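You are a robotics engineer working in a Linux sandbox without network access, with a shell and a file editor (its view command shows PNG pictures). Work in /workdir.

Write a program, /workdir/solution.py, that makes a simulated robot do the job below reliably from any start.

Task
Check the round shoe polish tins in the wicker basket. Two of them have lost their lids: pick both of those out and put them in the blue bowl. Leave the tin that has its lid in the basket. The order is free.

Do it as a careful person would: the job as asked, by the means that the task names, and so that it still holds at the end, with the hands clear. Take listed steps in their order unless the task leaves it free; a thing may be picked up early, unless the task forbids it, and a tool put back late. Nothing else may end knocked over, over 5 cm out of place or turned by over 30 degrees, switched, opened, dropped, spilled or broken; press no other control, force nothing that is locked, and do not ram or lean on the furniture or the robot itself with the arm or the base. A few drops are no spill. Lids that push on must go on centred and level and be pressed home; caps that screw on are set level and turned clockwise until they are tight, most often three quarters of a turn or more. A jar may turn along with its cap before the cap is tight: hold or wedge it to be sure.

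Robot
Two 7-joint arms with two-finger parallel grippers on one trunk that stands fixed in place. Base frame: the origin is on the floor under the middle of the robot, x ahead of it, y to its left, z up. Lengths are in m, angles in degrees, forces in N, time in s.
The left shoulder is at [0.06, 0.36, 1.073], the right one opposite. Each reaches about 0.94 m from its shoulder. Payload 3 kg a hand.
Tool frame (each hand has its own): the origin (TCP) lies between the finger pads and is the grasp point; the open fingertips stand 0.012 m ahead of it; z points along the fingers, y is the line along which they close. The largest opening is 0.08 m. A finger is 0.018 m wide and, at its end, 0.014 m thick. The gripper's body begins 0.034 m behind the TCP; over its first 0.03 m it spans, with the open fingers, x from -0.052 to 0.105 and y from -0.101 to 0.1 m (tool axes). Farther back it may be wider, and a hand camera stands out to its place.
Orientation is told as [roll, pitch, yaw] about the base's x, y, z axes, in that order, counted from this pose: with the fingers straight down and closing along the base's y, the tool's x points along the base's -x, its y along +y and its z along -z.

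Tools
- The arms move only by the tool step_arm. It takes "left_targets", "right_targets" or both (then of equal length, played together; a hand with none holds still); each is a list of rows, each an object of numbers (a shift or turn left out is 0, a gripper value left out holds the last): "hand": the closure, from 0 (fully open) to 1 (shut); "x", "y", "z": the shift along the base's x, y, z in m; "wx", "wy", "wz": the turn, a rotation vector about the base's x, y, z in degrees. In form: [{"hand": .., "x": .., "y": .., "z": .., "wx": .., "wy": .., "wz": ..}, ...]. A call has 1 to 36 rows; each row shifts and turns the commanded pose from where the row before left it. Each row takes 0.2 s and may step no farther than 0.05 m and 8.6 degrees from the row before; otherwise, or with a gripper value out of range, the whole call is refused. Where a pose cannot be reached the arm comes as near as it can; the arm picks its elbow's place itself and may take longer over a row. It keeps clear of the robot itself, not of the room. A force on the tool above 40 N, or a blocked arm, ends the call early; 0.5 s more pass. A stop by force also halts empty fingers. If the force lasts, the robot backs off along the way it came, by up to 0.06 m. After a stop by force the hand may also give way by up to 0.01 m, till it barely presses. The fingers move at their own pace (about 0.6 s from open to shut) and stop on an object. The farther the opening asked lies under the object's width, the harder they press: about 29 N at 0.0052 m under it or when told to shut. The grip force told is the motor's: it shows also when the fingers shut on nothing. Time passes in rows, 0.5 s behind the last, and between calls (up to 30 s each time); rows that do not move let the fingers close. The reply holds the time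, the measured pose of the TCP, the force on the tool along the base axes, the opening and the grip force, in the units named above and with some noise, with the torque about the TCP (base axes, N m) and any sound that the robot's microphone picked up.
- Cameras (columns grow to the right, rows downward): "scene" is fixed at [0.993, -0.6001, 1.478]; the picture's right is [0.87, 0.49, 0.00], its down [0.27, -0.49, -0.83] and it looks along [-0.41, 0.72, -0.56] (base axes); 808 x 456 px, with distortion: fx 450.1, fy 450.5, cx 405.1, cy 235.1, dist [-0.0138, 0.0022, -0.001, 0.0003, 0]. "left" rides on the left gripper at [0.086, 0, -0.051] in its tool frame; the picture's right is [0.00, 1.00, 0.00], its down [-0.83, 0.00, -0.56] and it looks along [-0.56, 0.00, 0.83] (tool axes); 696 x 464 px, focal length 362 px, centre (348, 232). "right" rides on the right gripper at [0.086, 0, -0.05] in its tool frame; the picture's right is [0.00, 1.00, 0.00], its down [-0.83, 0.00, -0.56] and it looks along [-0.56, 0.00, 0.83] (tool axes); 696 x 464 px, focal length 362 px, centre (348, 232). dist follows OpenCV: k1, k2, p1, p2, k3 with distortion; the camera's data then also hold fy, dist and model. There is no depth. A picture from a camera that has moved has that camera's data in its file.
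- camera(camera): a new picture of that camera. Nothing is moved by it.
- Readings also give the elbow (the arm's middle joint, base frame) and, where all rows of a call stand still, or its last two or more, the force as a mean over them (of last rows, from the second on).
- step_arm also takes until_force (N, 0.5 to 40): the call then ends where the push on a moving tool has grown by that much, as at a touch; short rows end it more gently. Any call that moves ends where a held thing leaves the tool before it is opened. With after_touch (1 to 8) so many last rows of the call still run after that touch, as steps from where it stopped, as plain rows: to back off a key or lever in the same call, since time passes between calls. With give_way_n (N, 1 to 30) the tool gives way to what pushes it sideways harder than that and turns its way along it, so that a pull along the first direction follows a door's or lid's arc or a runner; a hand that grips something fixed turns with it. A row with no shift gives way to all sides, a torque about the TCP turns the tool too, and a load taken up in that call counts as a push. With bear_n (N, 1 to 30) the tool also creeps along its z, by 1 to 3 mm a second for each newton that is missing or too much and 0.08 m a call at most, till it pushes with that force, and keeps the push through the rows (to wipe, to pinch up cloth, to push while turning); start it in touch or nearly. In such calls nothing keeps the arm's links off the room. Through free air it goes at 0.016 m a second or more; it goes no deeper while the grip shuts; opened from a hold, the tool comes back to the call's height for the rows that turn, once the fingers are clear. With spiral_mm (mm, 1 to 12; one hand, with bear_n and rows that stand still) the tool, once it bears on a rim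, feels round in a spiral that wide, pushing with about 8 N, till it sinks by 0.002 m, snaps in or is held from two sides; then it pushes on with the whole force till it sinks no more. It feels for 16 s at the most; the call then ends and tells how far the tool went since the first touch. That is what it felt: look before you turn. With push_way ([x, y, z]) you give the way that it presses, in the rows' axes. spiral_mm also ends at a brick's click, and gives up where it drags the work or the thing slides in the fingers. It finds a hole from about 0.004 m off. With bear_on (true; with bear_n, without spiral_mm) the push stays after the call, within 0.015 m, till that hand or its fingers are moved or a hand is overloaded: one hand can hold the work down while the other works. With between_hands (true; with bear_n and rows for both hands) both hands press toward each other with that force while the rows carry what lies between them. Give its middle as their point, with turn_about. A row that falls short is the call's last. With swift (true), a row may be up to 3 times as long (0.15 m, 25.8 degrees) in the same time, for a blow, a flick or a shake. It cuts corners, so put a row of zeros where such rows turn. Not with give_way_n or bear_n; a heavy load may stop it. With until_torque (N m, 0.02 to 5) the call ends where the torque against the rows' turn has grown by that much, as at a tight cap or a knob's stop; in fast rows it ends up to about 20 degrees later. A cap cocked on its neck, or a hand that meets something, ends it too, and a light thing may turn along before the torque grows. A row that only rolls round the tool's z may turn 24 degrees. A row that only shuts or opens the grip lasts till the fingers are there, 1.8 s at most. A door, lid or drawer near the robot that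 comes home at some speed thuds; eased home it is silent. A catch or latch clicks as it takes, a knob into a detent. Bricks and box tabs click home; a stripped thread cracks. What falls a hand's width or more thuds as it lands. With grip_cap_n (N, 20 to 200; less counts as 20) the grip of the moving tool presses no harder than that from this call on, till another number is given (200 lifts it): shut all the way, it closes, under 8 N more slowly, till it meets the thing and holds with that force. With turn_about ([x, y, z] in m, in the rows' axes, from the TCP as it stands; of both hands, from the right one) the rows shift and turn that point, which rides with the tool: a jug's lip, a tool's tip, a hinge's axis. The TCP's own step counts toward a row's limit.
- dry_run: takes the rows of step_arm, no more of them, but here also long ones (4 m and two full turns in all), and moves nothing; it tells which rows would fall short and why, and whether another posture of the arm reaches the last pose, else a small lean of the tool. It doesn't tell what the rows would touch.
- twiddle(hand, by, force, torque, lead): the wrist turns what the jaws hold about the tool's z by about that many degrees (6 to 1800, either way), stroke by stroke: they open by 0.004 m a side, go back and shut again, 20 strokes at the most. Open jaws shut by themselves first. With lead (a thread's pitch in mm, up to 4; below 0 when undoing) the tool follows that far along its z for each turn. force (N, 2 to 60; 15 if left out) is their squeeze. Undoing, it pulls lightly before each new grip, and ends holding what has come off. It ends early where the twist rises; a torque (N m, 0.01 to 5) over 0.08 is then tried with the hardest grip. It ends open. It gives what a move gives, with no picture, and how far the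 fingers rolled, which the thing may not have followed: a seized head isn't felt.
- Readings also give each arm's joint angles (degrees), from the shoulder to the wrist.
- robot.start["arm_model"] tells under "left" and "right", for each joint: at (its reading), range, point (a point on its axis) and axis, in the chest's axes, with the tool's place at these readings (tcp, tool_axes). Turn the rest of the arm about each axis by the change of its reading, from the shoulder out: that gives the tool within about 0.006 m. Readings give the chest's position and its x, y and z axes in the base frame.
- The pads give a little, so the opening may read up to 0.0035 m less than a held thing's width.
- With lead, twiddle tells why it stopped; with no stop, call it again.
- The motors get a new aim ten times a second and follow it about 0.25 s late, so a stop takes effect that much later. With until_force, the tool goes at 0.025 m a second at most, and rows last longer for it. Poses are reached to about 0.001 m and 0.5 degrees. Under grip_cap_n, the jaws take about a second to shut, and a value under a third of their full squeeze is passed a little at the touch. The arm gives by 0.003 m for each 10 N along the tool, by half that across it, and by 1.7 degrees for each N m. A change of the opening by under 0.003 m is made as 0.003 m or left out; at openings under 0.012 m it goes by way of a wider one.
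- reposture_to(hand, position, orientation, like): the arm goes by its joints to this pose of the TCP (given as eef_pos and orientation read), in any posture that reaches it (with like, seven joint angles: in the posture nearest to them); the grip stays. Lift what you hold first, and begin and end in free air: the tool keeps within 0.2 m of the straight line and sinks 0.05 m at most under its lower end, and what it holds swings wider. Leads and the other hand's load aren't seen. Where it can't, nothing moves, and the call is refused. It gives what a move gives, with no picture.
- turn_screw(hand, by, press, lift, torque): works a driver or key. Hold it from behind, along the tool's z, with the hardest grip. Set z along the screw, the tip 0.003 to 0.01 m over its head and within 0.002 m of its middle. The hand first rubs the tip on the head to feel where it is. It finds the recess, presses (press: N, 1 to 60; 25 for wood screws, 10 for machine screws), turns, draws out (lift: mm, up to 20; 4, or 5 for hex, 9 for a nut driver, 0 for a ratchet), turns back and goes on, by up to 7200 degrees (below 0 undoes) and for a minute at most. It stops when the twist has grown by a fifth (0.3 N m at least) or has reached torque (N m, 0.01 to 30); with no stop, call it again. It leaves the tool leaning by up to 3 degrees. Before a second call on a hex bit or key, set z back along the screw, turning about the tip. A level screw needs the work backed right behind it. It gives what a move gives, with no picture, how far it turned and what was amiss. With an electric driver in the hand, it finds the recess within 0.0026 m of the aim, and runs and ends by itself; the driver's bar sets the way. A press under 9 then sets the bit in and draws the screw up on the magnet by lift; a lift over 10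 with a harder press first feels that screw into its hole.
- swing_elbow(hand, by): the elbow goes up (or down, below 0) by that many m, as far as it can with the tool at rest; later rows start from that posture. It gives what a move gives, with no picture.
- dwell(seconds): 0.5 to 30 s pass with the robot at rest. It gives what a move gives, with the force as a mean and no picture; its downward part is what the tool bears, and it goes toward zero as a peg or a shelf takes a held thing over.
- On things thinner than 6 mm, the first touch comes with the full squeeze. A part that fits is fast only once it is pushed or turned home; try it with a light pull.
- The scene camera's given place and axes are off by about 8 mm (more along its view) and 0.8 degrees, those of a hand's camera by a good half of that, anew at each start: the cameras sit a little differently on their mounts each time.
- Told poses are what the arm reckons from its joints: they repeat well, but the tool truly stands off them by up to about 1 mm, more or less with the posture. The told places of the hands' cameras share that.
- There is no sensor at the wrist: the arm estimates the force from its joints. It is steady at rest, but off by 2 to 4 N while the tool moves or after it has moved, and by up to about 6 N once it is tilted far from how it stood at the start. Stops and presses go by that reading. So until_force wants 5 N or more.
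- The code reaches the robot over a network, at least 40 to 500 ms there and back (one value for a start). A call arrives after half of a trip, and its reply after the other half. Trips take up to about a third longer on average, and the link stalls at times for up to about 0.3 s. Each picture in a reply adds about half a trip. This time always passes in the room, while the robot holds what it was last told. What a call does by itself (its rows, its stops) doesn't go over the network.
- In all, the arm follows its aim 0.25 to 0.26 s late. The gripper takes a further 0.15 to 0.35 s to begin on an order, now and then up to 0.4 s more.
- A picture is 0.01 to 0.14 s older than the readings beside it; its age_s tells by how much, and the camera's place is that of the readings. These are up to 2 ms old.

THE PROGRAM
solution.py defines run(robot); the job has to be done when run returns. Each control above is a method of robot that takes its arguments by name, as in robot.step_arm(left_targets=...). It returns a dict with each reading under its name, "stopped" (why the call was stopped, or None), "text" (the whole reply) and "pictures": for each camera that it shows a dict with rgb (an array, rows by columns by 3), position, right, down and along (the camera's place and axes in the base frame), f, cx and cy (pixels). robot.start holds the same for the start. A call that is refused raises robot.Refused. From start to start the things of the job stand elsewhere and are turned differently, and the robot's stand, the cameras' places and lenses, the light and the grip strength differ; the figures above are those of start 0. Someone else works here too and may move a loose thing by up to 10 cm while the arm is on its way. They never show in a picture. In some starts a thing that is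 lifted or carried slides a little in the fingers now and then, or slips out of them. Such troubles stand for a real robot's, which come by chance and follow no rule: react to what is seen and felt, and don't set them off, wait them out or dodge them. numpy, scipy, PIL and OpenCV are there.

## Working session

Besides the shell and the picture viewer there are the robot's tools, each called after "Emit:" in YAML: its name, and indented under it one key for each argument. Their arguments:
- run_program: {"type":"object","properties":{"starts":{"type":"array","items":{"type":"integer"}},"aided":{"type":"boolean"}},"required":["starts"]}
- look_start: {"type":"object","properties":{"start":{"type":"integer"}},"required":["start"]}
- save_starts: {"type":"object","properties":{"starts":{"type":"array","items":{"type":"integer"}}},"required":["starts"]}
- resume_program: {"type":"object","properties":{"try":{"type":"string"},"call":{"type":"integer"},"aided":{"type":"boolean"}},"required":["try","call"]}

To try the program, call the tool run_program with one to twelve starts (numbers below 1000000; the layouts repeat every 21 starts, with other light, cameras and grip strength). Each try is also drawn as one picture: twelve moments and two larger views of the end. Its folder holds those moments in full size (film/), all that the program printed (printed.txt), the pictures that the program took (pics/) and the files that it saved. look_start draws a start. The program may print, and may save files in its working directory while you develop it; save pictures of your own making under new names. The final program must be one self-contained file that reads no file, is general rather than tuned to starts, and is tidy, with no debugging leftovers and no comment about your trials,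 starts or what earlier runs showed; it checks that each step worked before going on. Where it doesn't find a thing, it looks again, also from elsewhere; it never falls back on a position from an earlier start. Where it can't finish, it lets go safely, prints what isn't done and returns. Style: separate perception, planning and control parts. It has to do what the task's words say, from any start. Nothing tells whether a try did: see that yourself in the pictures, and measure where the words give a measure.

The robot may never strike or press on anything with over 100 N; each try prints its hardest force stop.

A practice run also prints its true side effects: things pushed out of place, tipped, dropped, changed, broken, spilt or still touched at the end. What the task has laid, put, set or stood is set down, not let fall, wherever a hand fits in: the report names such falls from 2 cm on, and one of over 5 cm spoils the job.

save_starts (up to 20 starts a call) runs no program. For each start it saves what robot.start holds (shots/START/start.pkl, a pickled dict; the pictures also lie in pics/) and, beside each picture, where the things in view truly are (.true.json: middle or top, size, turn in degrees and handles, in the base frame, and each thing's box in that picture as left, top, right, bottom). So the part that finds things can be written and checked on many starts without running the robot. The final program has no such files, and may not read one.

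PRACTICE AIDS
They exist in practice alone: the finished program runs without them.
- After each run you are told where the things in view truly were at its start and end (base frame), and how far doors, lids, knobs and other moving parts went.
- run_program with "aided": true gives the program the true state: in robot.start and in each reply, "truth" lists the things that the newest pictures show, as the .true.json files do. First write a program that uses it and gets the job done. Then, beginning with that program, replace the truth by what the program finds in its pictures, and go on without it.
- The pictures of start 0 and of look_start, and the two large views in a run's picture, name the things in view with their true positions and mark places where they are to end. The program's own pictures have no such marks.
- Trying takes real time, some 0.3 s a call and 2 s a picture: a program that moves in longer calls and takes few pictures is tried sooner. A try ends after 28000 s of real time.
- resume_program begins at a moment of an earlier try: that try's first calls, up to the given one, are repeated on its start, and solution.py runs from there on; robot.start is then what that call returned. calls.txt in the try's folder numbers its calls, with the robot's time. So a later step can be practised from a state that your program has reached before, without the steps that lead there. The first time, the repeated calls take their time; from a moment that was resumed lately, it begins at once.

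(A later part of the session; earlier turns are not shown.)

```bash
cd /workdir; ls; cat mk.sh; wc -l src/*; cat src/a_head.py src/b_perc.py
```

```text
__pycache__
dev
mk.sh
mont.py
pics
runs
shots
solution.py
src
src_v1
src_v2
src_v3
start0
summ.py
#!/bin/bash
cd /workdir; if [ "$1" = final ]; then cat src/*.py > solution.py; else cat src/*.py dev/wrap.py "$@" > solution.py; fi; python3 -m py_compile solution.py && echo built
  152 src/a_head.py
  300 src/b_perc.py
  104 src/c_world.py
  317 src/d_plan.py
  420 src/e_ctrl.py
 1293 total
"""Put the two lidless shoe polish tins from the wicker basket into the blue bowl.

The hand does not fit into the bowl, so a tin held across its diameter could only be dropped in.
The right hand therefore lifts each tin by its diameter and offers it over the basket to the left
hand, which takes it by its faces, stands it on its edge in the bowl and tips it over onto its base.
"""
from dataclasses import dataclass, replace
from functools import lru_cache
from itertools import product

import cv2
import numpy as np
from scipy.ndimage import map_coordinates
from scipy.spatial.transform import Rotation

UP = np.array([0.0, 0.0, 1.0])

# The things of the job (m).
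OPEN_TINS = 2
TIN_RADIUS, TIN_HEIGHT = 0.036, 0.020
BOWL_RADIUS, BOWL_HEIGHT, BOWL_FLOOR, BOWL_TAPER = 0.085, 0.111, 0.004, 0.24
BASKET_INSIDE = np.array([0.0745, 0.1145])
BASKET_RIM, BASKET_CORNER, BASKET_HEIGHT, BASKET_FLOOR = 0.005, 0.012, 0.045, 0.005
# Radius of each disc that is sought in the pictures, and by how many pixels blur widens it.
DISCS = {"polish": (0.0314, -1.0), "base": (0.036, 0.5), "lid": (0.0368, 0.0), "bowl": (BOWL_RADIUS, 0.0)}

# The hand, in its tool frame (m).
CAMERA_PLACE = np.array([0.0864, 0.0, -0.051])
CAMERA_AXES = np.array([[0.0, -0.8267, -0.5627], [1.0, 0.0, 0.0], [0.0, -0.5627, 0.8267]])
PAD_EDGES = np.array([[[0.009, 0.0495, 0.0076], [0.009, 0.0495, -0.0069]],
                      [[0.008, 0.0472, -0.0079], [-0.008, 0.0472, -0.0079]],
                      [[0.009, 0.0425, 0.0086], [0.009, 0.0485, 0.0086]]])
PAD_MIDDLE = np.array([0.009, 0.044, -0.002])
FINGERTIP, PALM, FULL_OPENING = 0.012, 0.034, 0.08
STRAIGHT_DOWN = np.diag([-1.0, 1.0, -1.0])

# The arms (m, radians).
SHOULDER = {"left": np.array([0.06, 0.36, 1.073]), "right": np.array([0.06, -0.36, 1.073])}
SIDE = {"left": 1.0, "right": -1.0}
WRIST_BEHIND, WRIST_ASIDE, WRIST_REACH = 0.207, 0.088, 0.712
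ROLL_MIDDLE, ROLL_RANGE = np.radians(45), np.radians(152)

# The way of working (m).
FACE_GRIP = 0.025       # from the tin's middle to the TCP of the hand that holds it by its faces
FACE_OPENING = 0.038    # of that hand as it comes to take the tin
FACE_APPROACH = 0.08    # from how far it comes
FACE_WAIT = 0.04        # where it waits for a last look at the tin
HANDS_APART = 0.022     # how near its TCP may come to the other hand's
STAND_RANGE = 0.034     # how far from the bowl's middle its fingers may go
STAND_LEAN = 0.14       # radians by which it leans a tin that it stands on another
TIP_OPENING = 0.031     # of that hand as it tips the standing tin over
TIP_PUSH = 0.044        # the sideways move that does so
SLIDE_OPENING = 0.05    # at which both fingertips rest on a tin's rim
MAX_ROWS, MAX_ROUNDS = 36, 40


def other(hand):
    return "left" if hand == "right" else "right"


def unit(vector):
    return vector / np.linalg.norm(vector, axis=-1, keepdims=True)


def turn(vector):
    """Rotation matrix of a rotation vector in radians."""
    return Rotation.from_rotvec(vector).as_matrix()


def gap(a, b):
    """Horizontal distance between points."""
    return np.linalg.norm(np.asarray(a)[..., :2] - np.asarray(b)[..., :2], axis=-1)


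def corner_distance(a, b):
    """Signed distance from the region in which both a and b are negative."""
    return np.hypot(np.maximum(a, 0), np.maximum(b, 0)) + np.minimum(np.maximum(a, b), 0)


def circle(centre, normal, radius, count=72):
    first = unit(np.cross(normal, [0.6, 0.8, 0.0]) + 1e-9)
    angles = np.linspace(0, 2 * np.pi, count, endpoint=False)[:, None]
    return centre + radius * (np.cos(angles) * first + np.sin(angles) * np.cross(normal, first))


def at_height(point, height):
    return np.array([point[0], point[1], height])


@dataclass(eq=False)
class Tin:
    face: str            # which face is seen: "polish", "base" or "lid"
    centre: np.ndarray
    normal: np.ndarray   # out of that face
    score: float = 0.0
    other_pose: tuple = None   # one picture leaves two choices of (centre, normal) for a leaning tin

    @property
    def tilt(self):
        return np.arccos(np.clip(self.normal[2], -1, 1))

    @property
    def half_height(self):
        return TIN_RADIUS * np.sin(self.tilt) + TIN_HEIGHT / 2 * abs(self.normal[2])

    def distance(self, points):
        along = (points - self.centre) @ self.normal
        across = np.linalg.norm(np.cross(points - self.centre, self.normal), axis=-1)
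        return corner_distance(across - TIN_RADIUS, np.abs(along) - TIN_HEIGHT / 2)

    def rims(self):
        return np.vstack([circle(self.centre + side * TIN_HEIGHT / 2 * self.normal, self.normal, TIN_RADIUS, 24)
                          for side in (-1, 1)])


@dataclass(eq=False)
class Basket:
    rim: np.ndarray      # middle of the rim
    yaw: float

    def beyond_wall(self, points):
        """Horizontal distance from the inner side of the wall, negative within the basket."""
        local = np.abs(((points - self.rim) @ turn(self.yaw * UP))[..., :2]) - BASKET_INSIDE + BASKET_CORNER
        return corner_distance(local[..., 0], local[..., 1]) - BASKET_CORNER

    def distance(self, points, outward=0.0):
        """Distance from the wall, taken as thicker by that much outward (inward, if negative)."""
        aside = np.abs(self.beyond_wall(points) - (BASKET_RIM + outward) / 2) - (BASKET_RIM + abs(outward)) / 2
        return corner_distance(aside, points[..., 2] - self.rim[2])


@dataclass(eq=False)
class Bowl:
    rim: np.ndarray      # middle of the rim

    def distance(self, points):
        """Distance from the bowl, taken as a solid cone."""
        below = self.rim[2] - points[..., 2]
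        return corner_distance(gap(points, self.rim) - BOWL_RADIUS + BOWL_TAPER * np.maximum(below, 0), -below)

    def holds(self, tin):
        return self.distance(tin.centre) < -0.01


@dataclass(eq=False)
class Hold:
    """A tin held by its diameter."""
    face: str            # the face toward the palm
    centre: np.ndarray   # in the tool frame
    droop: float         # angle by which its edge opposite the camera hangs away from the palm


# ------------------------------------------------------------------------------------------------
# Perception
# ------------------------------------------------------------------------------------------------

class View:
    """A hand camera's picture, with the camera's true seat on the hand taken into account."""

    def __init__(self, picture, seat=np.zeros(6)):
        told = np.column_stack([picture["right"], picture["down"], picture["along"]])
        self.tool_axes = told @ CAMERA_AXES.T
        self.tcp = picture["position"] - self.tool_axes @ CAMERA_PLACE
        self.origin = picture["position"] + told @ seat[:3]
        self.axes = told @ turn(seat[3:])
        self.focal, self.middle = picture["f"], np.array([picture["cx"], picture["cy"]])
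        rgb = cv2.GaussianBlur(picture["rgb"].astype(np.float32) / 255, (0, 0), 0.9)
        self.light = rgb.mean(2)
        red, green, blue = np.log(cv2.GaussianBlur(rgb, (0, 0), 0.9) + 0.04).transpose(2, 0, 1)
        self.warm, self.red, self.magenta = red - blue, red - green, red + blue - 2 * green

    def project(self, points):
        local = (points - self.origin) @ self.axes
        return local[..., :2] / np.maximum(local[..., 2:], 1e-3) * self.focal + self.middle

    def rays(self, pixels):
        plane = (pixels - self.middle) / self.focal
        return unit(np.concatenate([plane, np.ones_like(plane[..., :1])], -1) @ self.axes.T)

    def shows(self, pixels, margin=3):
        return np.all((pixels >= margin) & (pixels < np.array(self.light.shape[::-1]) - margin), -1)

    def behind_fingers(self, points):
        """Which of these points the open fingers hide."""
        eye, rays = (self.origin - self.tcp) @ self.tool_axes, (points - self.origin) @ self.tool_axes
        share = (PAD_MIDDLE[0] - eye[0]) / np.minimum(rays[:, 0], -1e-6)
        _, y, z = (eye + share[:, None] * rays).T
        return (share < 1) & (np.abs(np.abs(y) - PAD_MIDDLE[1]) < 0.013) & (z < FINGERTIP + 0.001)

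    def outline(self, points, bleed=0.0):
        """Pixels and outward normals of a closed convex curve, widened by bleed pixels."""
        pixels = self.project(points)
        normals = unit((np.roll(pixels, -1, 0) - np.roll(pixels, 1, 0))[:, ::-1] * [1, -1] + 1e-9)
        normals *= np.sign(np.sum(normals * (pixels - pixels.mean(0))))
        return pixels + bleed * normals, normals

    def edge_channel(self, kind):
        """A channel that rises outward at the edge of that kind of disc, and the least rise per pixel."""
        return (self.light - 0.2 * self.red, 0.01) if kind == "polish" else (self.warm, 0.02)


def sample(channel, pixels):
    return map_coordinates(channel, [pixels[..., 1], pixels[..., 0]], order=1, mode="nearest")


def fit_outline(outline, view, channel, rise, guess, spread, reaches, tolerance=0.9):
    """Move a model's outline onto the nearest places where the channel rises outward.

    Returns the model's parameters and the share of the outline that lies within tolerance of such an edge.
    """
    guess, spread = np.array(guess, float), np.array(spread, float)
    values = guess.copy()
    for reach in reaches:
        pixels, normals = outline(values)
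        steps = np.arange(-reach - 1, reach + 1.01, 0.25)
        profiles = sample(channel, pixels[:, None] + steps[:, None] * normals[:, None])
        slopes = (profiles[:, 8:] - profiles[:, :-8]) / 2
        best = slopes.argmax(1)
        found = view.shows(pixels) & (slopes.max(1) > rise) & (best > 0) & (best < slopes.shape[1] - 1)
        offsets = steps[4:-4][best]
        jacobian = np.column_stack([np.sum((outline(values + 0.01 * change)[0] - pixels) * normals, 1) * 100
                                    for change in np.diag(spread)])
        step = np.zeros(len(values))
        for scale in (reach, reach / 3, 0.8, 0.5):
            weights = found / (1 + ((offsets - jacobian @ step) / scale) ** 2)
            step = np.linalg.solve(jacobian.T @ (weights[:, None] * jacobian) + np.eye(len(values)),
                                   jacobian.T @ (weights * offsets) - (values - guess) / spread)
        values += step * spread
    return values, float(np.mean(found & (np.abs(offsets - jacobian @ step) < tolerance)))


def find_camera_seat(picture):
    """Shift and turn of a hand camera on its mount, from the pads of the open fingers."""
    view = View(picture)
    edges = (np.concatenate([PAD_EDGES, PAD_EDGES * [1, -1, 1]]) - CAMERA_PLACE) @ CAMERA_AXES
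    pads = (np.repeat([PAD_MIDDLE, PAD_MIDDLE * [1, -1, 1]], 3, 0) - CAMERA_PLACE) @ CAMERA_AXES
    points = np.linspace(edges[:, 0], edges[:, 1], 12, axis=1).reshape(-1, 3)

    def pixels_of(local):
        return local[..., :2] / local[..., 2:] * view.focal + view.middle

    ends = pixels_of(edges)
    normals = unit((ends[:, 1] - ends[:, 0])[:, ::-1] * [1, -1])
    normals *= np.sign(np.sum((ends.mean(1) - pixels_of(pads)) * normals, 1))[:, None]
    normals = np.repeat(normals, 12, 0)
    shifts = np.mgrid[-13:14, -13:14, -20:21].reshape(3, -1).T / 1000
    shade = cv2.GaussianBlur(np.log(view.light + 0.05), (0, 0), 1.8)
    down, right = np.gradient(shade)
    votes = sum(sample(np.clip(right * normal[0] + down * normal[1], -0.1, 0.12), pixels_of(point - shifts))
                for point, normal in zip(points[::2], normals[::2]))
    return fit_outline(lambda seat: (pixels_of((points - seat[:3]) @ turn(seat[3:])), normals), view, view.light,
                       0.012, [*shifts[votes.argmax()], 0, 0, 0], [0.005] * 3 + [0.001, 0.001, 0.004], (5, 3, 2))


def round_patches(channel, levels):
    """Contours of the nearly elliptic patches in which the channel exceeds one of the levels."""
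    seen = []
    for level in levels:
        mask = cv2.morphologyEx((channel > level).astype(np.uint8), cv2.MORPH_OPEN, np.ones((5, 5), np.uint8))
        for contour in cv2.findContours(mask, cv2.RETR_LIST, cv2.CHAIN_APPROX_NONE)[0]:
            area = cv2.contourArea(contour)
            if area < 500:
                continue
            (u, v), (width, height), _ = cv2.fitEllipse(contour)
            shape = np.array([u, v, width, height])
            full = area > 0.88 * cv2.contourArea(cv2.convexHull(contour))
            if (full and abs(area / (np.pi * width * height / 4) - 1) < 0.08 and width > 0.2 * height
                    and all(np.abs(shape - other).max() > 0.06 * height for other in seen)):
                seen.append(shape)
                yield contour[:, 0].astype(float)


def circle_poses(view, contour, radius):
    """Both poses (centre, normal) of a circle of that radius that has this contour in the picture."""
    x, y = ((contour - view.middle) / view.focal).T
    a, b, c, d, e, f = np.linalg.svd(np.column_stack([x * x, x * y, y * y, x, y, x ** 0]), False)[2][-1]
    cone = np.array([[a, b / 2, d / 2], [b / 2, c, e / 2], [d / 2, e / 2, f]])
    (low, mid, high), vectors = np.linalg.eigh(-np.sign(np.linalg.det(cone)) * cone)
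    if mid <= 0:
        return
    along, across = vectors[:, 0] * np.sign(vectors[2, 0]), vectors[:, 2]
    g, h = np.sqrt((high - mid) / (high - low)), np.sqrt((mid - low) / (high - low))
    for side in (1, -1):
        centre = radius / np.sqrt(-high * low) * (side * g * low * across + h * high * along)
        yield view.origin + view.axes @ centre, view.axes @ -(side * g * across + h * along)


def fit_disc(view, kind, centre, normal, level):
    """Refine a disc's pose on the picture's edges; a level one keeps its normal."""
    radius, bleed = DISCS[kind]
    tangents = circle(np.zeros(3), normal, 1.0, 4)[:2]

    def normal_of(values):
        return normal if level else unit(normal + values[3:] @ tangents)

    size = radius * view.focal / np.linalg.norm(centre - view.origin)
    values, support = fit_outline(lambda v: view.outline(circle(v[:3], normal_of(v), radius), bleed),
                                  view, *view.edge_channel(kind), [*centre] + [0, 0] * (not level),
                                  [0.01] * 3 + [0.2] * 2 * (not level), (int(3 + size / 10), 4, 3, 2),
                                  max(0.9, size / 65))
    return values[:3], normal_of(values), support


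def level_votes(view, channel, middle, span, shapes, soft):
    """For each level outline and each place on the plane through middle: how well the channel rises across it.

    Returns the places and one map of votes for each shape.
    """
    cell = 0.002
    steps = np.arange(-span, span, cell / 2)
    places = middle + np.stack([*np.meshgrid(steps, steps, indexing="ij"), np.zeros((len(steps),) * 2)], -1)
    pixels = view.project(places).astype(np.float32)
    flat = cv2.GaussianBlur(cv2.remap(channel, pixels, None, cv2.INTER_LINEAR, borderMode=cv2.BORDER_REPLICATE),
                            (0, 0), 1.5)[::2, ::2]
    slope = np.stack(np.gradient(flat))
    slope *= view.shows(pixels[::2, ::2]) / (np.linalg.norm(slope, axis=0) + soft)
    maps = []
    for shape in shapes:
        normals = unit(np.cross(np.roll(shape, -1, 0) - np.roll(shape, 1, 0), UP))
        size = int(np.abs(shape).max() / cell) + 2
        kernels = np.zeros((2 * size + 1, 2 * size + 1, 2), np.float32)
        np.add.at(kernels, tuple((np.round(shape[:, :2] / cell).astype(int) + size).T), normals[:, :2] / len(shape))
        maps.append(sum(cv2.filter2D(slope[k], -1, kernels[..., k], borderType=cv2.BORDER_CONSTANT) for k in (0, 1)))
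    return places[::2, ::2], np.array(maps)


def level_circles(view, channel, height, radius, soft, least):
    """Centres of level circles of that radius at that height, best first."""
    middle = at_height(view.origin + 0.3 * view.axes[:, 2], height)
    places, (votes,) = level_votes(view, channel, middle, 0.4, [circle(np.zeros(3), UP, radius, 240)], soft)
    peaks = (votes > least) & (votes == cv2.dilate(votes, np.ones((15, 15), np.uint8)))
    return places[peaks][np.argsort(-votes[peaks])[:8]]


def face_kind(view, centre, normal, radius):
    """What a disc looks like: dark red polish, a plain metal base, a printed lid or none of them."""
    inner = np.concatenate([circle(centre, normal, share * radius, 36) for share in (0.2, 0.5, 0.8)])
    inner = view.project(inner[~view.behind_fingers(inner)])
    inner = inner[view.shows(inner)]
    if len(inner) < 60:
        return None
    dark, light, bright = np.percentile(sample(view.light, inner), [15, 50, 85])
    warm, red, magenta = (np.median(sample(channel, inner)) for channel in (view.warm, view.red, view.magenta))
    rings = view.project(np.array([circle(centre, normal, share * radius) for share in (1.03, 1.08, 1.2)]))
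    if red > 0.1 and magenta > 0.04 or red > 0.2 and magenta > np.median(sample(view.magenta, rings[2])) + 0.12:
        return "polish" if np.median(sample(view.light, rings[:2]).max(0)) > 1.15 * light else None
    if abs(warm) < 0.3 and abs(magenta) < 0.2 and np.median(sample(view.warm, rings[2])) > warm + 0.2:
        return "lid" if bright > 2.4 * dark else "base" if light > 0.15 else None
    return None


def read_tin(view, face, centre, normal=None):
    """The tin with a face at about this pose (level, if no normal is given), if the picture bears that out."""
    radius = DISCS[face][0]
    level, other = normal is None, None
    normal = UP if level else normal
    if face_kind(view, centre, normal, radius) != face:
        return None
    centre, normal, support = fit_disc(view, face, centre, normal, level)
    if not level:
        poses = sorted(circle_poses(view, view.project(circle(centre, normal, radius)), radius),
                       key=lambda pose: -pose[1][2])
        if not poses or poses[0][1][2] > np.cos(np.radians(9)):
            return poses and read_tin(view, face, poses[0][0])
        (centre, normal), other = poses[0], (poses[1][0] - poses[1][1] * TIN_HEIGHT / 2, poses[1][1])
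    least = 0.7 if not level else 0.35 if face == "lid" else 0.5
    if support < least or face_kind(view, centre, normal, radius) != face:
        return None
    return Tin(face, centre - normal * TIN_HEIGHT / 2, normal, support, other)


def find_tins(view, table):
    """All tins that the picture shows on or near the table, best supported first."""
    top = table + TIN_HEIGHT + BASKET_FLOOR / 2
    found = [read_tin(view, "polish", centre)
             for centre in level_circles(view, -view.magenta, top, DISCS["polish"][0], 0.03, 0.2)]
    found += [read_tin(view, face, centre) for centre in level_circles(view, view.warm, top, TIN_RADIUS, 0.05, 0.2)
              for face in ("base", "lid")]
    for channel, levels, face in ((view.magenta, np.arange(-0.1, 0.35, 0.05), "polish"),
                                  (-np.log(view.light + 0.02), np.arange(0.7, 2.5, 0.2), "polish"),
                                  (-view.warm, np.arange(-0.5, 0.15, 0.1), "base")):
        for contour in round_patches(channel, levels):
            pose = next(circle_poses(view, contour, DISCS[face][0]), None)
            found.append(pose and read_tin(view, face, *pose))
    tins = []
    for tin in sorted(filter(None, found), key=lambda tin: -tin.score):
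        ray = unit(tin.centre - view.origin)
        if (-0.005 < tin.centre[2] - table < 0.07
                and all(np.linalg.norm(np.cross(kept.centre - view.origin, ray)) > 0.02 for kept in tins)):
            tins.append(tin)
    return tins


def find_bowl(view, heights):
    """The blue bowl, with its rim sought at these heights, or None."""
    best, best_support = None, 0.4
    for height in heights:
        for centre in level_circles(view, view.warm, height, BOWL_RADIUS, 0.03, 0.15)[:3]:
            inner = view.project(circle(centre, UP, 0.85 * BOWL_RADIUS))
            inner = inner[view.shows(inner)]
            if len(inner) > 30 and np.median(sample(view.warm, inner)) < -0.2:
                rim, _, support = fit_disc(view, "bowl", centre, UP, True)
                if support > best_support and abs(rim[2] - height) < 0.025:
                    best, best_support = Bowl(rim), support
    return best


def basket_outline(x, y, z, yaw):
    """Inner edge of the basket's rim, anticlockwise."""
    angles = np.linspace(0, np.pi / 2, 4)[:, None]
    bend = BASKET_CORNER * np.hstack([np.cos(angles), np.sin(angles)]) + BASKET_INSIDE - BASKET_CORNER
    quarter = np.vstack([np.linspace([BASKET_INSIDE[0], 0], bend[0], 22)[1:-1], bend,
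                         np.linspace(bend[-1], [0, BASKET_INSIDE[1]], 14)[1:-1]])
    half = np.vstack([quarter, quarter[::-1] * [-1, 1]])
    return np.pad(np.vstack([half, -half]), ((0, 0), (0, 1))) @ turn(yaw * UP).T + [x, y, z]


def find_basket(view, near, table, yaws):
    """The basket around that point, from the step between its shaded wall and its pale rim, or None."""
    def outline(values):
        points = basket_outline(*values[:2], table + BASKET_HEIGHT, values[2])
        outward = np.cross(np.roll(points, -1, 0) - np.roll(points, 1, 0), UP)
        inner_side_shows = np.sum(outward * (points - view.origin), 1) > 0
        return view.project(points - BASKET_RIM * UP * inner_side_shows[:, None]), view.outline(points)[1]

    shade = np.log(view.light + 0.05)
    middle = at_height(near, table + BASKET_HEIGHT - BASKET_RIM / 2)
    places, votes = level_votes(view, shade, middle, 0.26, [basket_outline(0, 0, 0, yaw) for yaw in yaws], 0.05)
    which, *place = np.unravel_index(votes.argmax(), votes.shape)
    values, support = fit_outline(outline, view, shade, 0.015, [*places[tuple(place)][:2], yaws[which]],
                                  [0.005, 0.005, 0.03], (7, 4, 3))
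    if votes.max() < 0.3 or support < 0.25 or view.shows(outline(values)[0]).mean() < 0.7:
        return None
    return Basket(at_height(values, table + BASKET_HEIGHT), values[2])


def find_seat_in_hand(view, hold):
    """How a tin that is held by its diameter sits between the fingers now."""
    radius, bleed = DISCS[hold.face]

    def outline(values):
        normal = view.tool_axes @ [-np.sin(values[2]), 0, -np.cos(values[2])]
        centre = view.tcp + view.tool_axes @ [values[0], 0, values[1]]
        return view.outline(circle(centre + normal * TIN_HEIGHT / 2, normal, radius, 120), bleed)

    guesses = hold.centre[::2] - np.outer([0, 0.006, 0.012], view.tool_axes[2, ::2])   # it may have slid down
    values, support = max((fit_outline(outline, view, *view.edge_channel(hold.face), [*guess, hold.droop],
                                       [0.003, 0.003, 0.1], (22, 10, 4, 3)) for guess in guesses),
                          key=lambda fit: fit[1])
    return replace(hold, centre=np.array([values[0], 0, values[1]]), droop=values[2]) if support > 0.3 else hold
```

```bash
cd /workdir; cat src/c_world.py src/d_plan.py
```

```text
class World:
    """What the pictures so far tell about the table, the bowl, the basket and the tins."""

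    def __init__(self):
        self.table = self.bowl = self.basket = self.lidded = None
        self.loose = []          # lidless tins outside the bowl
        self.in_bowl = []        # tins last seen in the bowl, with centres relative to its rim
        self.bowl_count = 0      # how many have been laid or seen in it
        self.tumbled = False     # once a tin has fallen, it may lie base up
        self.views = []

    def measure_table(self, view):
        """Find the bowl at whatever height it stands; its rim tells the height of the table."""
        bowl = find_bowl(view, np.arange(0.75, view.origin[2] - 0.1, 0.02))
        if bowl:
            self.bowl, self.table = bowl, bowl.rim[2] - BOWL_HEIGHT
        return bowl is not None

    def update_bowl(self, view):
        bowl = find_bowl(view, [self.table + BOWL_HEIGHT])
        if bowl:
            self.bowl = Bowl(at_height(bowl.rim, self.table + BOWL_HEIGHT))
        return bowl is not None

    def update(self, view):
        """Take in a picture. Returns the loose tins that it shows."""
        self.views = self.views[-11:] + [view]
        self.update_bowl(view)
        tins = find_tins(view, self.table)
        if gap(view.origin, self.bowl.rim) < BOWL_RADIUS + 0.02:
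            self.update_contents([tin for tin in tins if self.bowl.holds(tin)])
        tins = [self.without_glare(tin) for tin in tins if not self.bowl.holds(tin)]
        self.update_basket(view, tins)
        self.update_lidded(view, [tin for tin in tins if tin.face == "lid"])
        seen = [self.merge(tin) for tin in tins if tin.face == "polish" or tin.face == "base" and self.tumbled
                and not (self.lidded and np.linalg.norm(tin.centre - self.lidded.centre) < 0.025)]
        self.loose = seen + [old for old in self.loose if all(gap(old.centre, new.centre) > 0.055 for new in seen)]
        return seen

    def update_contents(self, tins):
        """Note the tins seen in the bowl; a level one that lies a layer up hides another."""
        self.in_bowl = [replace(tin, centre=tin.centre - self.bowl.rim) for tin in tins] or self.in_bowl
        stacked = any(tin.centre[2] - tin.half_height > self.table + BOWL_FLOOR + 0.012 for tin in tins)
        self.bowl_count = max(self.bowl_count, len(tins), 2 * stacked)

    def update_basket(self, view, tins):
        if self.basket:
            basket = find_basket(view, self.basket.rim, self.table, self.basket.yaw + np.radians(np.arange(-9, 10, 3)))
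            if basket and (not self.lidded or basket.beyond_wall(self.lidded.centre) < -0.025):
                self.basket = basket
        elif tins:
            middle = np.median([tin.centre for tin in tins], 0)
            self.basket = find_basket(view, middle, self.table, np.radians(np.arange(-90, 90, 3)))

    def update_lidded(self, view, lids):
        for lid in lids:
            top = lid.centre + TIN_HEIGHT / 2 * UP - view.origin
            height = self.table + BASKET_FLOOR + TIN_HEIGHT + 0.003
            centre = view.origin + top * (height - view.origin[2]) / top[2] - TIN_HEIGHT / 2 * UP
            if np.linalg.norm(centre - lid.centre) < 0.02 and self.basket and self.basket.beyond_wall(centre) < -0.02:
                self.lidded = replace(lid, centre=centre)
                return

    def known_as(self, tin):
        return next((old for old in self.loose if np.linalg.norm(old.centre - tin.centre) < 0.025), None)

    def without_glare(self, tin):
        """Polish that mirrors a lamp looks like metal, so a tin that has shown its polish keeps that face."""
        old = self.known_as(tin)
        if old and old.face == "polish" and tin.face != "polish":
            return replace(old, centre=at_height(tin.centre, old.centre[2]))
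        return tin

    def merge(self, tin):
        """Settle which way a leaning tin faces, by comparing with what an earlier picture showed."""
        old = self.known_as(tin)
        if not (old and tin.other_pose):
            return tin
        earlier = [old.normal] + ([old.other_pose[1]] if old.other_pose else [])
        poses = [(tin.centre, tin.normal), tin.other_pose]
        misfits = [min(np.linalg.norm(normal - known) for known in earlier) for _, normal in poses]
        if min(misfits) < 0.2 and max(misfits) > 2 * min(misfits) + 0.1:
            centre, normal = poses[int(np.argmin(misfits))]
            return replace(tin, centre=centre, normal=normal, other_pose=None)
        return tin

    def floor_at(self, point):
        return self.table + BASKET_FLOOR * bool(self.basket and self.basket.beyond_wall(point) < 0)

    def is_bare(self, points):
        """Whether these places are known to be the basket's floor or bare wood."""
        points = points * [1, 1, 0] + self.table * UP
        bare = self.basket.beyond_wall(points) < 0 if self.basket else np.zeros(points.shape[:-1], bool)
        for view in self.views:
            pixels = view.project(points)
            bare |= view.shows(pixels) & (sample(view.warm, pixels) > 0.3) & (sample(view.magenta, pixels) < 0.03)
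        return bare

    def clearance(self, points, but=None):
        """Distance of each point from the bowl, the basket's wall and the tins other than that one."""
        things = [self.bowl, self.basket, self.lidded] + self.loose
        return np.min([thing.distance(points) for thing in things if thing and thing is not but], 0)


# ------------------------------------------------------------------------------------------------
# Planning
# ------------------------------------------------------------------------------------------------

def attitude(yaw, pitch=0.0):
    """Tool axes: straight down, turned by yaw, then pitched about the closing line (camera up, if positive)."""
    return turn(yaw * UP) @ STRAIGHT_DOWN @ turn([0, pitch, 0])


def heading(hand, point):
    return np.arctan2(*(point - SHOULDER[hand])[1::-1])


def wrap(angle):
    return (angle + np.pi) % (2 * np.pi) - np.pi


def reach_margin(hand, position, axes):
    """How much farther the arm could stretch at that pose; negative if it is out of reach."""
    x, y, z = (SHOULDER[hand] - position) @ axes + [0, 0, WRIST_BEHIND]
    if abs(wrap(np.arctan2(y, x) + SIDE[hand] * ROLL_MIDDLE)) > ROLL_RANGE:
        return -1.0
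    return WRIST_REACH - np.hypot(np.hypot(x, y) - WRIST_ASIDE, z)


def within_reach(hand, position, axes):
    """That pose, drawn toward the shoulder by as little as the arm's reach asks."""
    inward = unit((SHOULDER[hand] - position) * [1, 1, 0])
    places = position + np.arange(0, 0.06, 0.003)[:, None] * inward
    return next((place for place in places if reach_margin(hand, place, axes) > 0.002), position), axes


def lean_and_yaw(hand, position, axes):
    """An attitude as a lean (rotation vector) and a yaw that stays within the wrist's range when interpolated."""
    pivot = np.cross(-UP, axes[:, 2])
    lean = unit(pivot + 1e-12) * np.arctan2(np.linalg.norm(pivot), -axes[2, 2])
    upright = turn(-lean) @ axes @ STRAIGHT_DOWN
    middle = heading(hand, position) - SIDE[hand] * ROLL_MIDDLE
    return np.append(lean, middle + wrap(np.arctan2(upright[1, 0], upright[0, 0]) - middle))


def path_rows(hand, path, step):
    """Rows for step_arm that lead from the first pose through the others, by at most step in each."""
    rows, last = [], path[0]
    for goal in path[1:]:
        start, end = (np.append(pose[0], lean_and_yaw(hand, *pose)) for pose in (last, goal))
        angle = np.linalg.norm(end[3:6] - start[3:6]) + abs(end[6] - start[6])
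        count = int(np.ceil(max(np.linalg.norm(end[:3] - start[:3]) / step, angle / np.radians(8)) - 0.02))
        for values in np.linspace(start, end, count + 1)[1:]:
            pose = values[:3], turn(values[3:6]) @ attitude(values[6])
            change = [*(pose[0] - last[0]), *Rotation.from_matrix(pose[1] @ last[1].T).as_rotvec(degrees=True)]
            rows.append(dict(zip(("x", "y", "z", "wx", "wy", "wz"), map(float, change))))
            last = pose
    return rows


def park_pose(hand):
    return SHOULDER[hand] + [0.42, 0.04 * SIDE[hand], 0.13], attitude(0.0)


def view_pose(hand, target, height, yaw, ahead=0.4):
    """A pose whose camera stands that high over the target and sees it, or None if it is out of reach."""
    for pitch in np.radians([0, -10, -20]):
        axes = attitude(yaw, pitch)
        camera = target + height * (UP + np.tan(np.arctan(ahead) - pitch) * attitude(yaw)[:, 0])
        position = camera - axes @ CAMERA_PLACE
        if reach_margin(hand, position, axes) > 0.005:
            return position, axes
    return None


def search_places(world, likeliest):
    """Places at which to look for a loose tin, each with a yaw to look from, the likeliest first."""
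    basket, bowl = world.basket.rim, at_height(world.bowl.rim, world.basket.rim[2])
    line = unit(bowl - basket)
    places = [basket, (basket + bowl) / 2, bowl - 0.13 * line, bowl + 0.14 * line, basket - 0.2 * line,
              bowl + 0.3 * line]
    for yaw, place in product((0.0, 1.3, -1.2, 2.6), places if likeliest is None else [likeliest] + places):
        yield at_height(place, world.table), yaw if place[1] < 0.05 else -yaw


@lru_cache
def hand_points(opening=FULL_OPENING):
    """Points on the surface of the hand that may touch something, in the tool frame."""
    profile = ((FINGERTIP, 0.009, 0.014), (0.002, 0.009, 0.014), (-0.007, 0.009, 0.015), (-0.016, 0.011, 0.021),
               (-0.025, 0.011, 0.025), (-PALM, 0.011, 0.027))
    fingers = [(x, side * (opening / 2 + y), z) for z, half_width, thickness in profile
               for x in (-half_width, 0.0, half_width) for y in (0.0, thickness) for side in (-1, 1)]
    body = [(x, y, z) for x in (-0.052, 0.035) for y in np.linspace(-0.1, 0.1, 9) for z in (-PALM, -0.065, -0.1)]
    camera = [(x, y, z) for x, z in ((0.105, -0.038), (0.105, -0.07), (0.085, -0.05)) for y in (-0.035, 0.0, 0.035)]
    return np.array(fingers + body + camera)


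def hand_clearance(world, position, axes, way=UP, but=None, opening=FULL_OPENING):
    """Least distance of the hand from anything, as it comes to that pose against the direction way."""
    points = position + hand_points(opening) @ axes.T
    swept = points + np.array([0, 0.012, 0.025, 0.045, 0.08])[:, None, None] * way
    far_side = -0.025 * np.sign(world.basket.beyond_wall(position))   # so that no finger straddles the wall
    return min(world.clearance(swept, but).min(), world.basket.distance(swept, far_side).min(),
               points[:, 2].min() - world.floor_at(position) + 0.006)


@dataclass(eq=False)
class Grip:
    """Where a hand goes for a tin, and what for.

    It takes the tin by its diameter to "offer" it to the other hand, to "relay" it to a better place or to
    "drag" it into the open; or it rests its fingertips on the tin's rim to "slide" it there.
    """
    hand: str
    tin: Tin
    axes: np.ndarray
    offset: float        # of the fingers from the tin's middle, along the tool's x
    purpose: str
    cost: float = 0.0
    shift: np.ndarray = None   # of a drag or a slide

    @property
    def lifts(self):
        return self.purpose in ("offer", "relay")

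    @property
    def opening(self):
        return SLIDE_OPENING if self.purpose == "slide" else FULL_OPENING

    @property
    def position(self):
        rise = TIN_HEIGHT / 2 + FINGERTIP if self.purpose == "slide" else 0.004
        rise = max(rise + 0.006 * abs(self.axes[2, 0]), self.tin.half_height - PALM + 0.002)
        return self.tin.centre + rise * UP + self.offset * self.axes[:, 0] * [1, 1, 0]

    @property
    def way_out(self):
        return UP if self.lifts else -self.axes[:, 2]

    def pose_at(self, height):
        """The pose at that height on the hand's way in."""
        return self.position + (height - self.position[2]) * self.way_out / self.way_out[2], self.axes

    def clearance(self, world, itself, shift=0.0):
        return hand_clearance(world, self.position + shift, self.axes, self.way_out, itself, self.opening)

    @property
    def hold(self):
        x, _, z = self.tin.normal @ self.axes
        return Hold(self.tin.face, (self.tin.centre - self.position) @ self.axes, np.arctan2(-x, -z))


def room_around(world, tin, centre):
    """Free space round a level tin if it lay there; the hand needs more of it beside the tall bowl."""
    rim = circle(centre, UP, TIN_RADIUS, 24)
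    return min(world.clearance(rim, tin).min(), gap(centre, world.bowl.rim) - BOWL_RADIUS - 0.06)


def freeing_shifts(world, tin):
    """Shifts that would draw a hemmed-in tin to where two fingers have more room beside it, the best first."""
    def worth(shift):
        beside = world.clearance(circle(tin.centre + shift, UP, 0.048, 24), tin).reshape(2, -1).min(0).max()
        around = room_around(world, tin, tin.centre + shift)
        return min(beside, 0.03) + min(around, 0.035) - 0.15 * np.linalg.norm(shift)

    def clearance(shift):
        return world.clearance(circle(tin.centre + shift, UP, TIN_RADIUS, 24), tin).min()

    least_worth, least_clearance = worth(np.zeros(3)) + 0.008, min(clearance(0), 0) - 0.002
    shifts = np.vstack([circle(np.zeros(3), UP, length, 24) for length in (0.02, 0.035, 0.05, 0.07)])
    return [shift for shift in sorted(shifts, key=worth, reverse=True)
            if worth(shift) > least_worth and min(clearance(shift / 2), clearance(shift)) > least_clearance
            and world.is_bare(circle(tin.centre + shift, UP, 0.03, 8)).mean() > 0.7][:12]


def grip_choices(world, tin):
    """Grips on a tin, from all sides, that an arm may reach."""
    if tin.tilt < 0.05:
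        yaws = np.radians(np.arange(-180, 180, 7.5))
        others = list(product((-0.014, 0.014), ["drag"])) + list(product((0, -0.018, 0.018), ["slide"]))
    else:
        yaws, others = np.arctan2(*tin.normal[1::-1]) + np.array([0, np.pi]), []
    free_above = gap(tin.centre, world.bowl.rim) > BOWL_RADIUS + TIN_RADIUS + 0.004
    kinds = list(product((0, -0.006, 0.006), ["relay" if free_above else "drag"])) + others
    for hand, yaw, pitch in product(SIDE, yaws, np.radians([0, -5, -12, -20, -30, 10, 20, 30])):
        axes = attitude(yaw, pitch)
        twist = abs(wrap(yaw - heading(hand, tin.centre)))
        for offset, purpose in kinds if reach_margin(hand, tin.centre, axes) > -0.02 else ():
            grip = Grip(hand, tin, axes, offset, purpose)
            if purpose == "relay" and hand == "right" and -0.1 < grip.hold.droop < 0.55:
                grip.purpose = "offer"
            grip.cost = ({"offer": 0, "slide": 5, "relay": 10, "drag": 14}[grip.purpose] + 150 * abs(offset)
                         + 6 * abs(pitch) + 0.3 * twist + 2 * max(twist - 1.6, 0))
            yield grip


def risk_of(world, grip, failures):
    """What a grip costs beyond its own: for little room, for unknown things under it and for being like failed ones."""
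    if reach_margin(grip.hand, grip.position + 0.03 * grip.way_out, grip.axes) < 0.001:
        return np.inf
    clearance = grip.clearance(world, grip.tin)
    if clearance < -0.002:
        return np.inf
    risk = 150 * max(0.014 - clearance, 0) + 2500 * max(0.0045 - clearance, 0)
    risk += 3 * np.sum(~world.is_bare(grip.position + np.outer([-0.65, 0.65], grip.opening * grip.axes[:, 1])))
    for failed in failures:
        if gap(failed.tin.centre, grip.tin.centre) < 0.008:
            same_side, same_line, _ = np.maximum(np.sum(grip.axes * failed.axes, 0), [0, -1, 0]) ** 12
            risk += 3 * (same_side + same_line + (grip.purpose == failed.purpose))
    return risk


def plan_grip(world, failures):
    """The best next grip on any loose tin, or None."""
    shifts = {tin: freeing_shifts(world, tin) for tin in world.loose if not tin.other_pose}
    best, best_cost = None, np.inf
    for grip in sorted((grip for tin in shifts for grip in grip_choices(world, tin)), key=lambda grip: grip.cost):
        if grip.cost >= best_cost:
            break
        cost = grip.cost + risk_of(world, grip, failures)
        if cost < best_cost and not grip.lifts:
            grip.shift = next((shift for shift in shifts[grip.tin] if grip.clearance(world, grip.tin, shift) > 0
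                               and reach_margin(grip.hand, grip.position + shift, grip.axes) > 0), None)
        if cost < best_cost and (grip.lifts or grip.shift is not None):
            best, best_cost = grip, cost
    return best


def resting_places(world, near):
    """Free places for a level tin that the right hand reaches from above, the best first."""
    places = []
    for x, y in product(np.arange(-0.15, 0.16, 0.0125), np.arange(-0.45, 0.3, 0.0125)):
        centre = at_height(near + [x, y, 0], world.floor_at(near + [x, y, 0]) + TIN_HEIGHT / 2)
        if reach_margin("right", centre, attitude(heading("right", centre), -0.2)) > 0.01:
            room = room_around(world, None, centre)
            if room > 0.008:
                places.append((np.hypot(x, y) - 8 * min(room, 0.035), centre))
    for _, centre in sorted(places, key=lambda place: place[0]):
        if world.is_bare(np.vstack([circle(centre, UP, radius, 12) for radius in (0.02, 0.04, 0.065)])).sum() >= 35:
            yield centre


def plan_rest(world, hand, hold, near):
    """The pose at which a hand sets its tin down, as level as it can, or None."""
    for centre in resting_places(world, near):
        for share in (1.0, 0.5, 0.0):
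            pitch = -np.clip(hold.droop, -0.5, 0.35) * share
            tilt = abs(hold.droop + pitch)
            lift = TIN_RADIUS * np.sin(tilt) + TIN_HEIGHT / 2 * (abs(np.cos(tilt)) - 1)
            for twist in sorted(np.radians(np.arange(-105, 106, 15)), key=abs):
                axes = attitude(heading(hand, centre) + twist, pitch)
                position = centre + lift * UP - axes @ hold.centre
                if reach_margin(hand, position, axes) > 0 and hand_clearance(world, position, axes) > 0.004:
                    return position, axes
    return None


def taking_path(giver, giver_axes, hold, distances):
    """The left hand's poses at these distances from its grip on a tin's faces, opposite the right hand's camera."""
    edge = giver_axes @ [-np.cos(hold.droop), 0, np.sin(hold.droop)]
    normal = giver_axes @ [-np.sin(hold.droop), 0, -np.cos(hold.droop)]
    position = giver + giver_axes @ hold.centre + max(FACE_GRIP, hold.centre[0] + HANDS_APART) * edge
    axes = np.column_stack([np.cross(normal, edge), -normal, -edge])
    return [(position + distance * edge, axes) for distance in distances]


def plan_offer(world, hold):
    """The right hand's pose for the handover: over the basket, which catches a tin that slips, as both arms reach."""
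    best, best_cost = None, np.inf
    toward = unit(at_height([0.6, 0.1], 0) - world.basket.rim * [1, 1, 0])
    for yaw, lean in product(np.radians(np.arange(70, 121, 10)), np.radians([45, 55])):
        axes = attitude(yaw, -lean)
        giver = -axes @ hold.centre
        takers = taking_path(giver, axes, hold, (0, FACE_WAIT))
        lowest = min(-0.04, *(np.min(place[2] + hand_points() @ own[2]) for place, own in [(giver, axes)] + takers))
        for distance in np.arange(0, 0.3, 0.01):
            centre = at_height(world.basket.rim + distance * toward, world.bowl.rim[2] + 0.012 - lowest)
            if (reach_margin("right", centre + giver, axes) > 0.012
                    and all(reach_margin("left", centre + place, own) > 0.015 for place, own in takers)):
                cost = max(distance, 0.025) + 0.03 * abs(yaw - np.pi / 2) + 0.15 * abs(lean - np.pi / 4 - hold.droop)
                if cost < best_cost:
                    best, best_cost = (centre + giver, axes), cost
                break
    return best


def plan_carry(start, offer, hold):
    """The right hand's poses up to the offer; it holds the tin level as far as it reaches that way."""
    level = attitude(lean_and_yaw("right", *offer)[3], -np.clip(hold.droop, 0, 0.5))
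    stages = [(point, level) for point in np.linspace(offer[0], start, 20)
              if reach_margin("right", point, level) > 0.008]
    return stages[:1] + [offer]


def height_of_contents(world):
    """How high the things in the bowl reach; a tin that was not seen there may stand on its edge."""
    tops = [world.bowl.rim[2] + tin.centre[2] + tin.half_height for tin in world.in_bowl]
    return max(tops, default=world.table + BOWL_FLOOR + 2 * TIN_RADIUS * bool(world.bowl_count))


def plan_stand(world, face, attempt):
    """Where the left hand stands its tin on edge in the bowl, and the push that tips it over onto its base.

    On a tin that lies there, it stands well within that one's edge and leans the way it is to fall.
    """
    rim = world.bowl.rim
    for pitch in np.radians([0, 5, 10, 15, 20]):
        axes = attitude(0.0, -pitch)
        if reach_margin("left", rim, axes) > 0.004:
            break
    tip = axes[:, 1] * (1 if face == "polish" else -1)
    across = np.cross(UP, tip)
    along, aside, height = -STAND_RANGE, 0.0, 0.002 - PALM + 0.05 * np.sin(pitch)
    if world.bowl_count:
        lying = world.in_bowl[0].centre if world.in_bowl else np.zeros(3)
        along, aside, height = lying @ tip - 0.02, np.clip(lying @ across, -0.015, 0.015), height + 0.012
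        axes = turn(STAND_LEAN * across) @ axes
    along = np.clip(along + (0, 0.025, -0.02)[attempt % 3], -STAND_RANGE, 0.015)
    return rim + along * tip + aside * across + height * UP, axes, min(TIP_PUSH, STAND_RANGE - along) * tip
```

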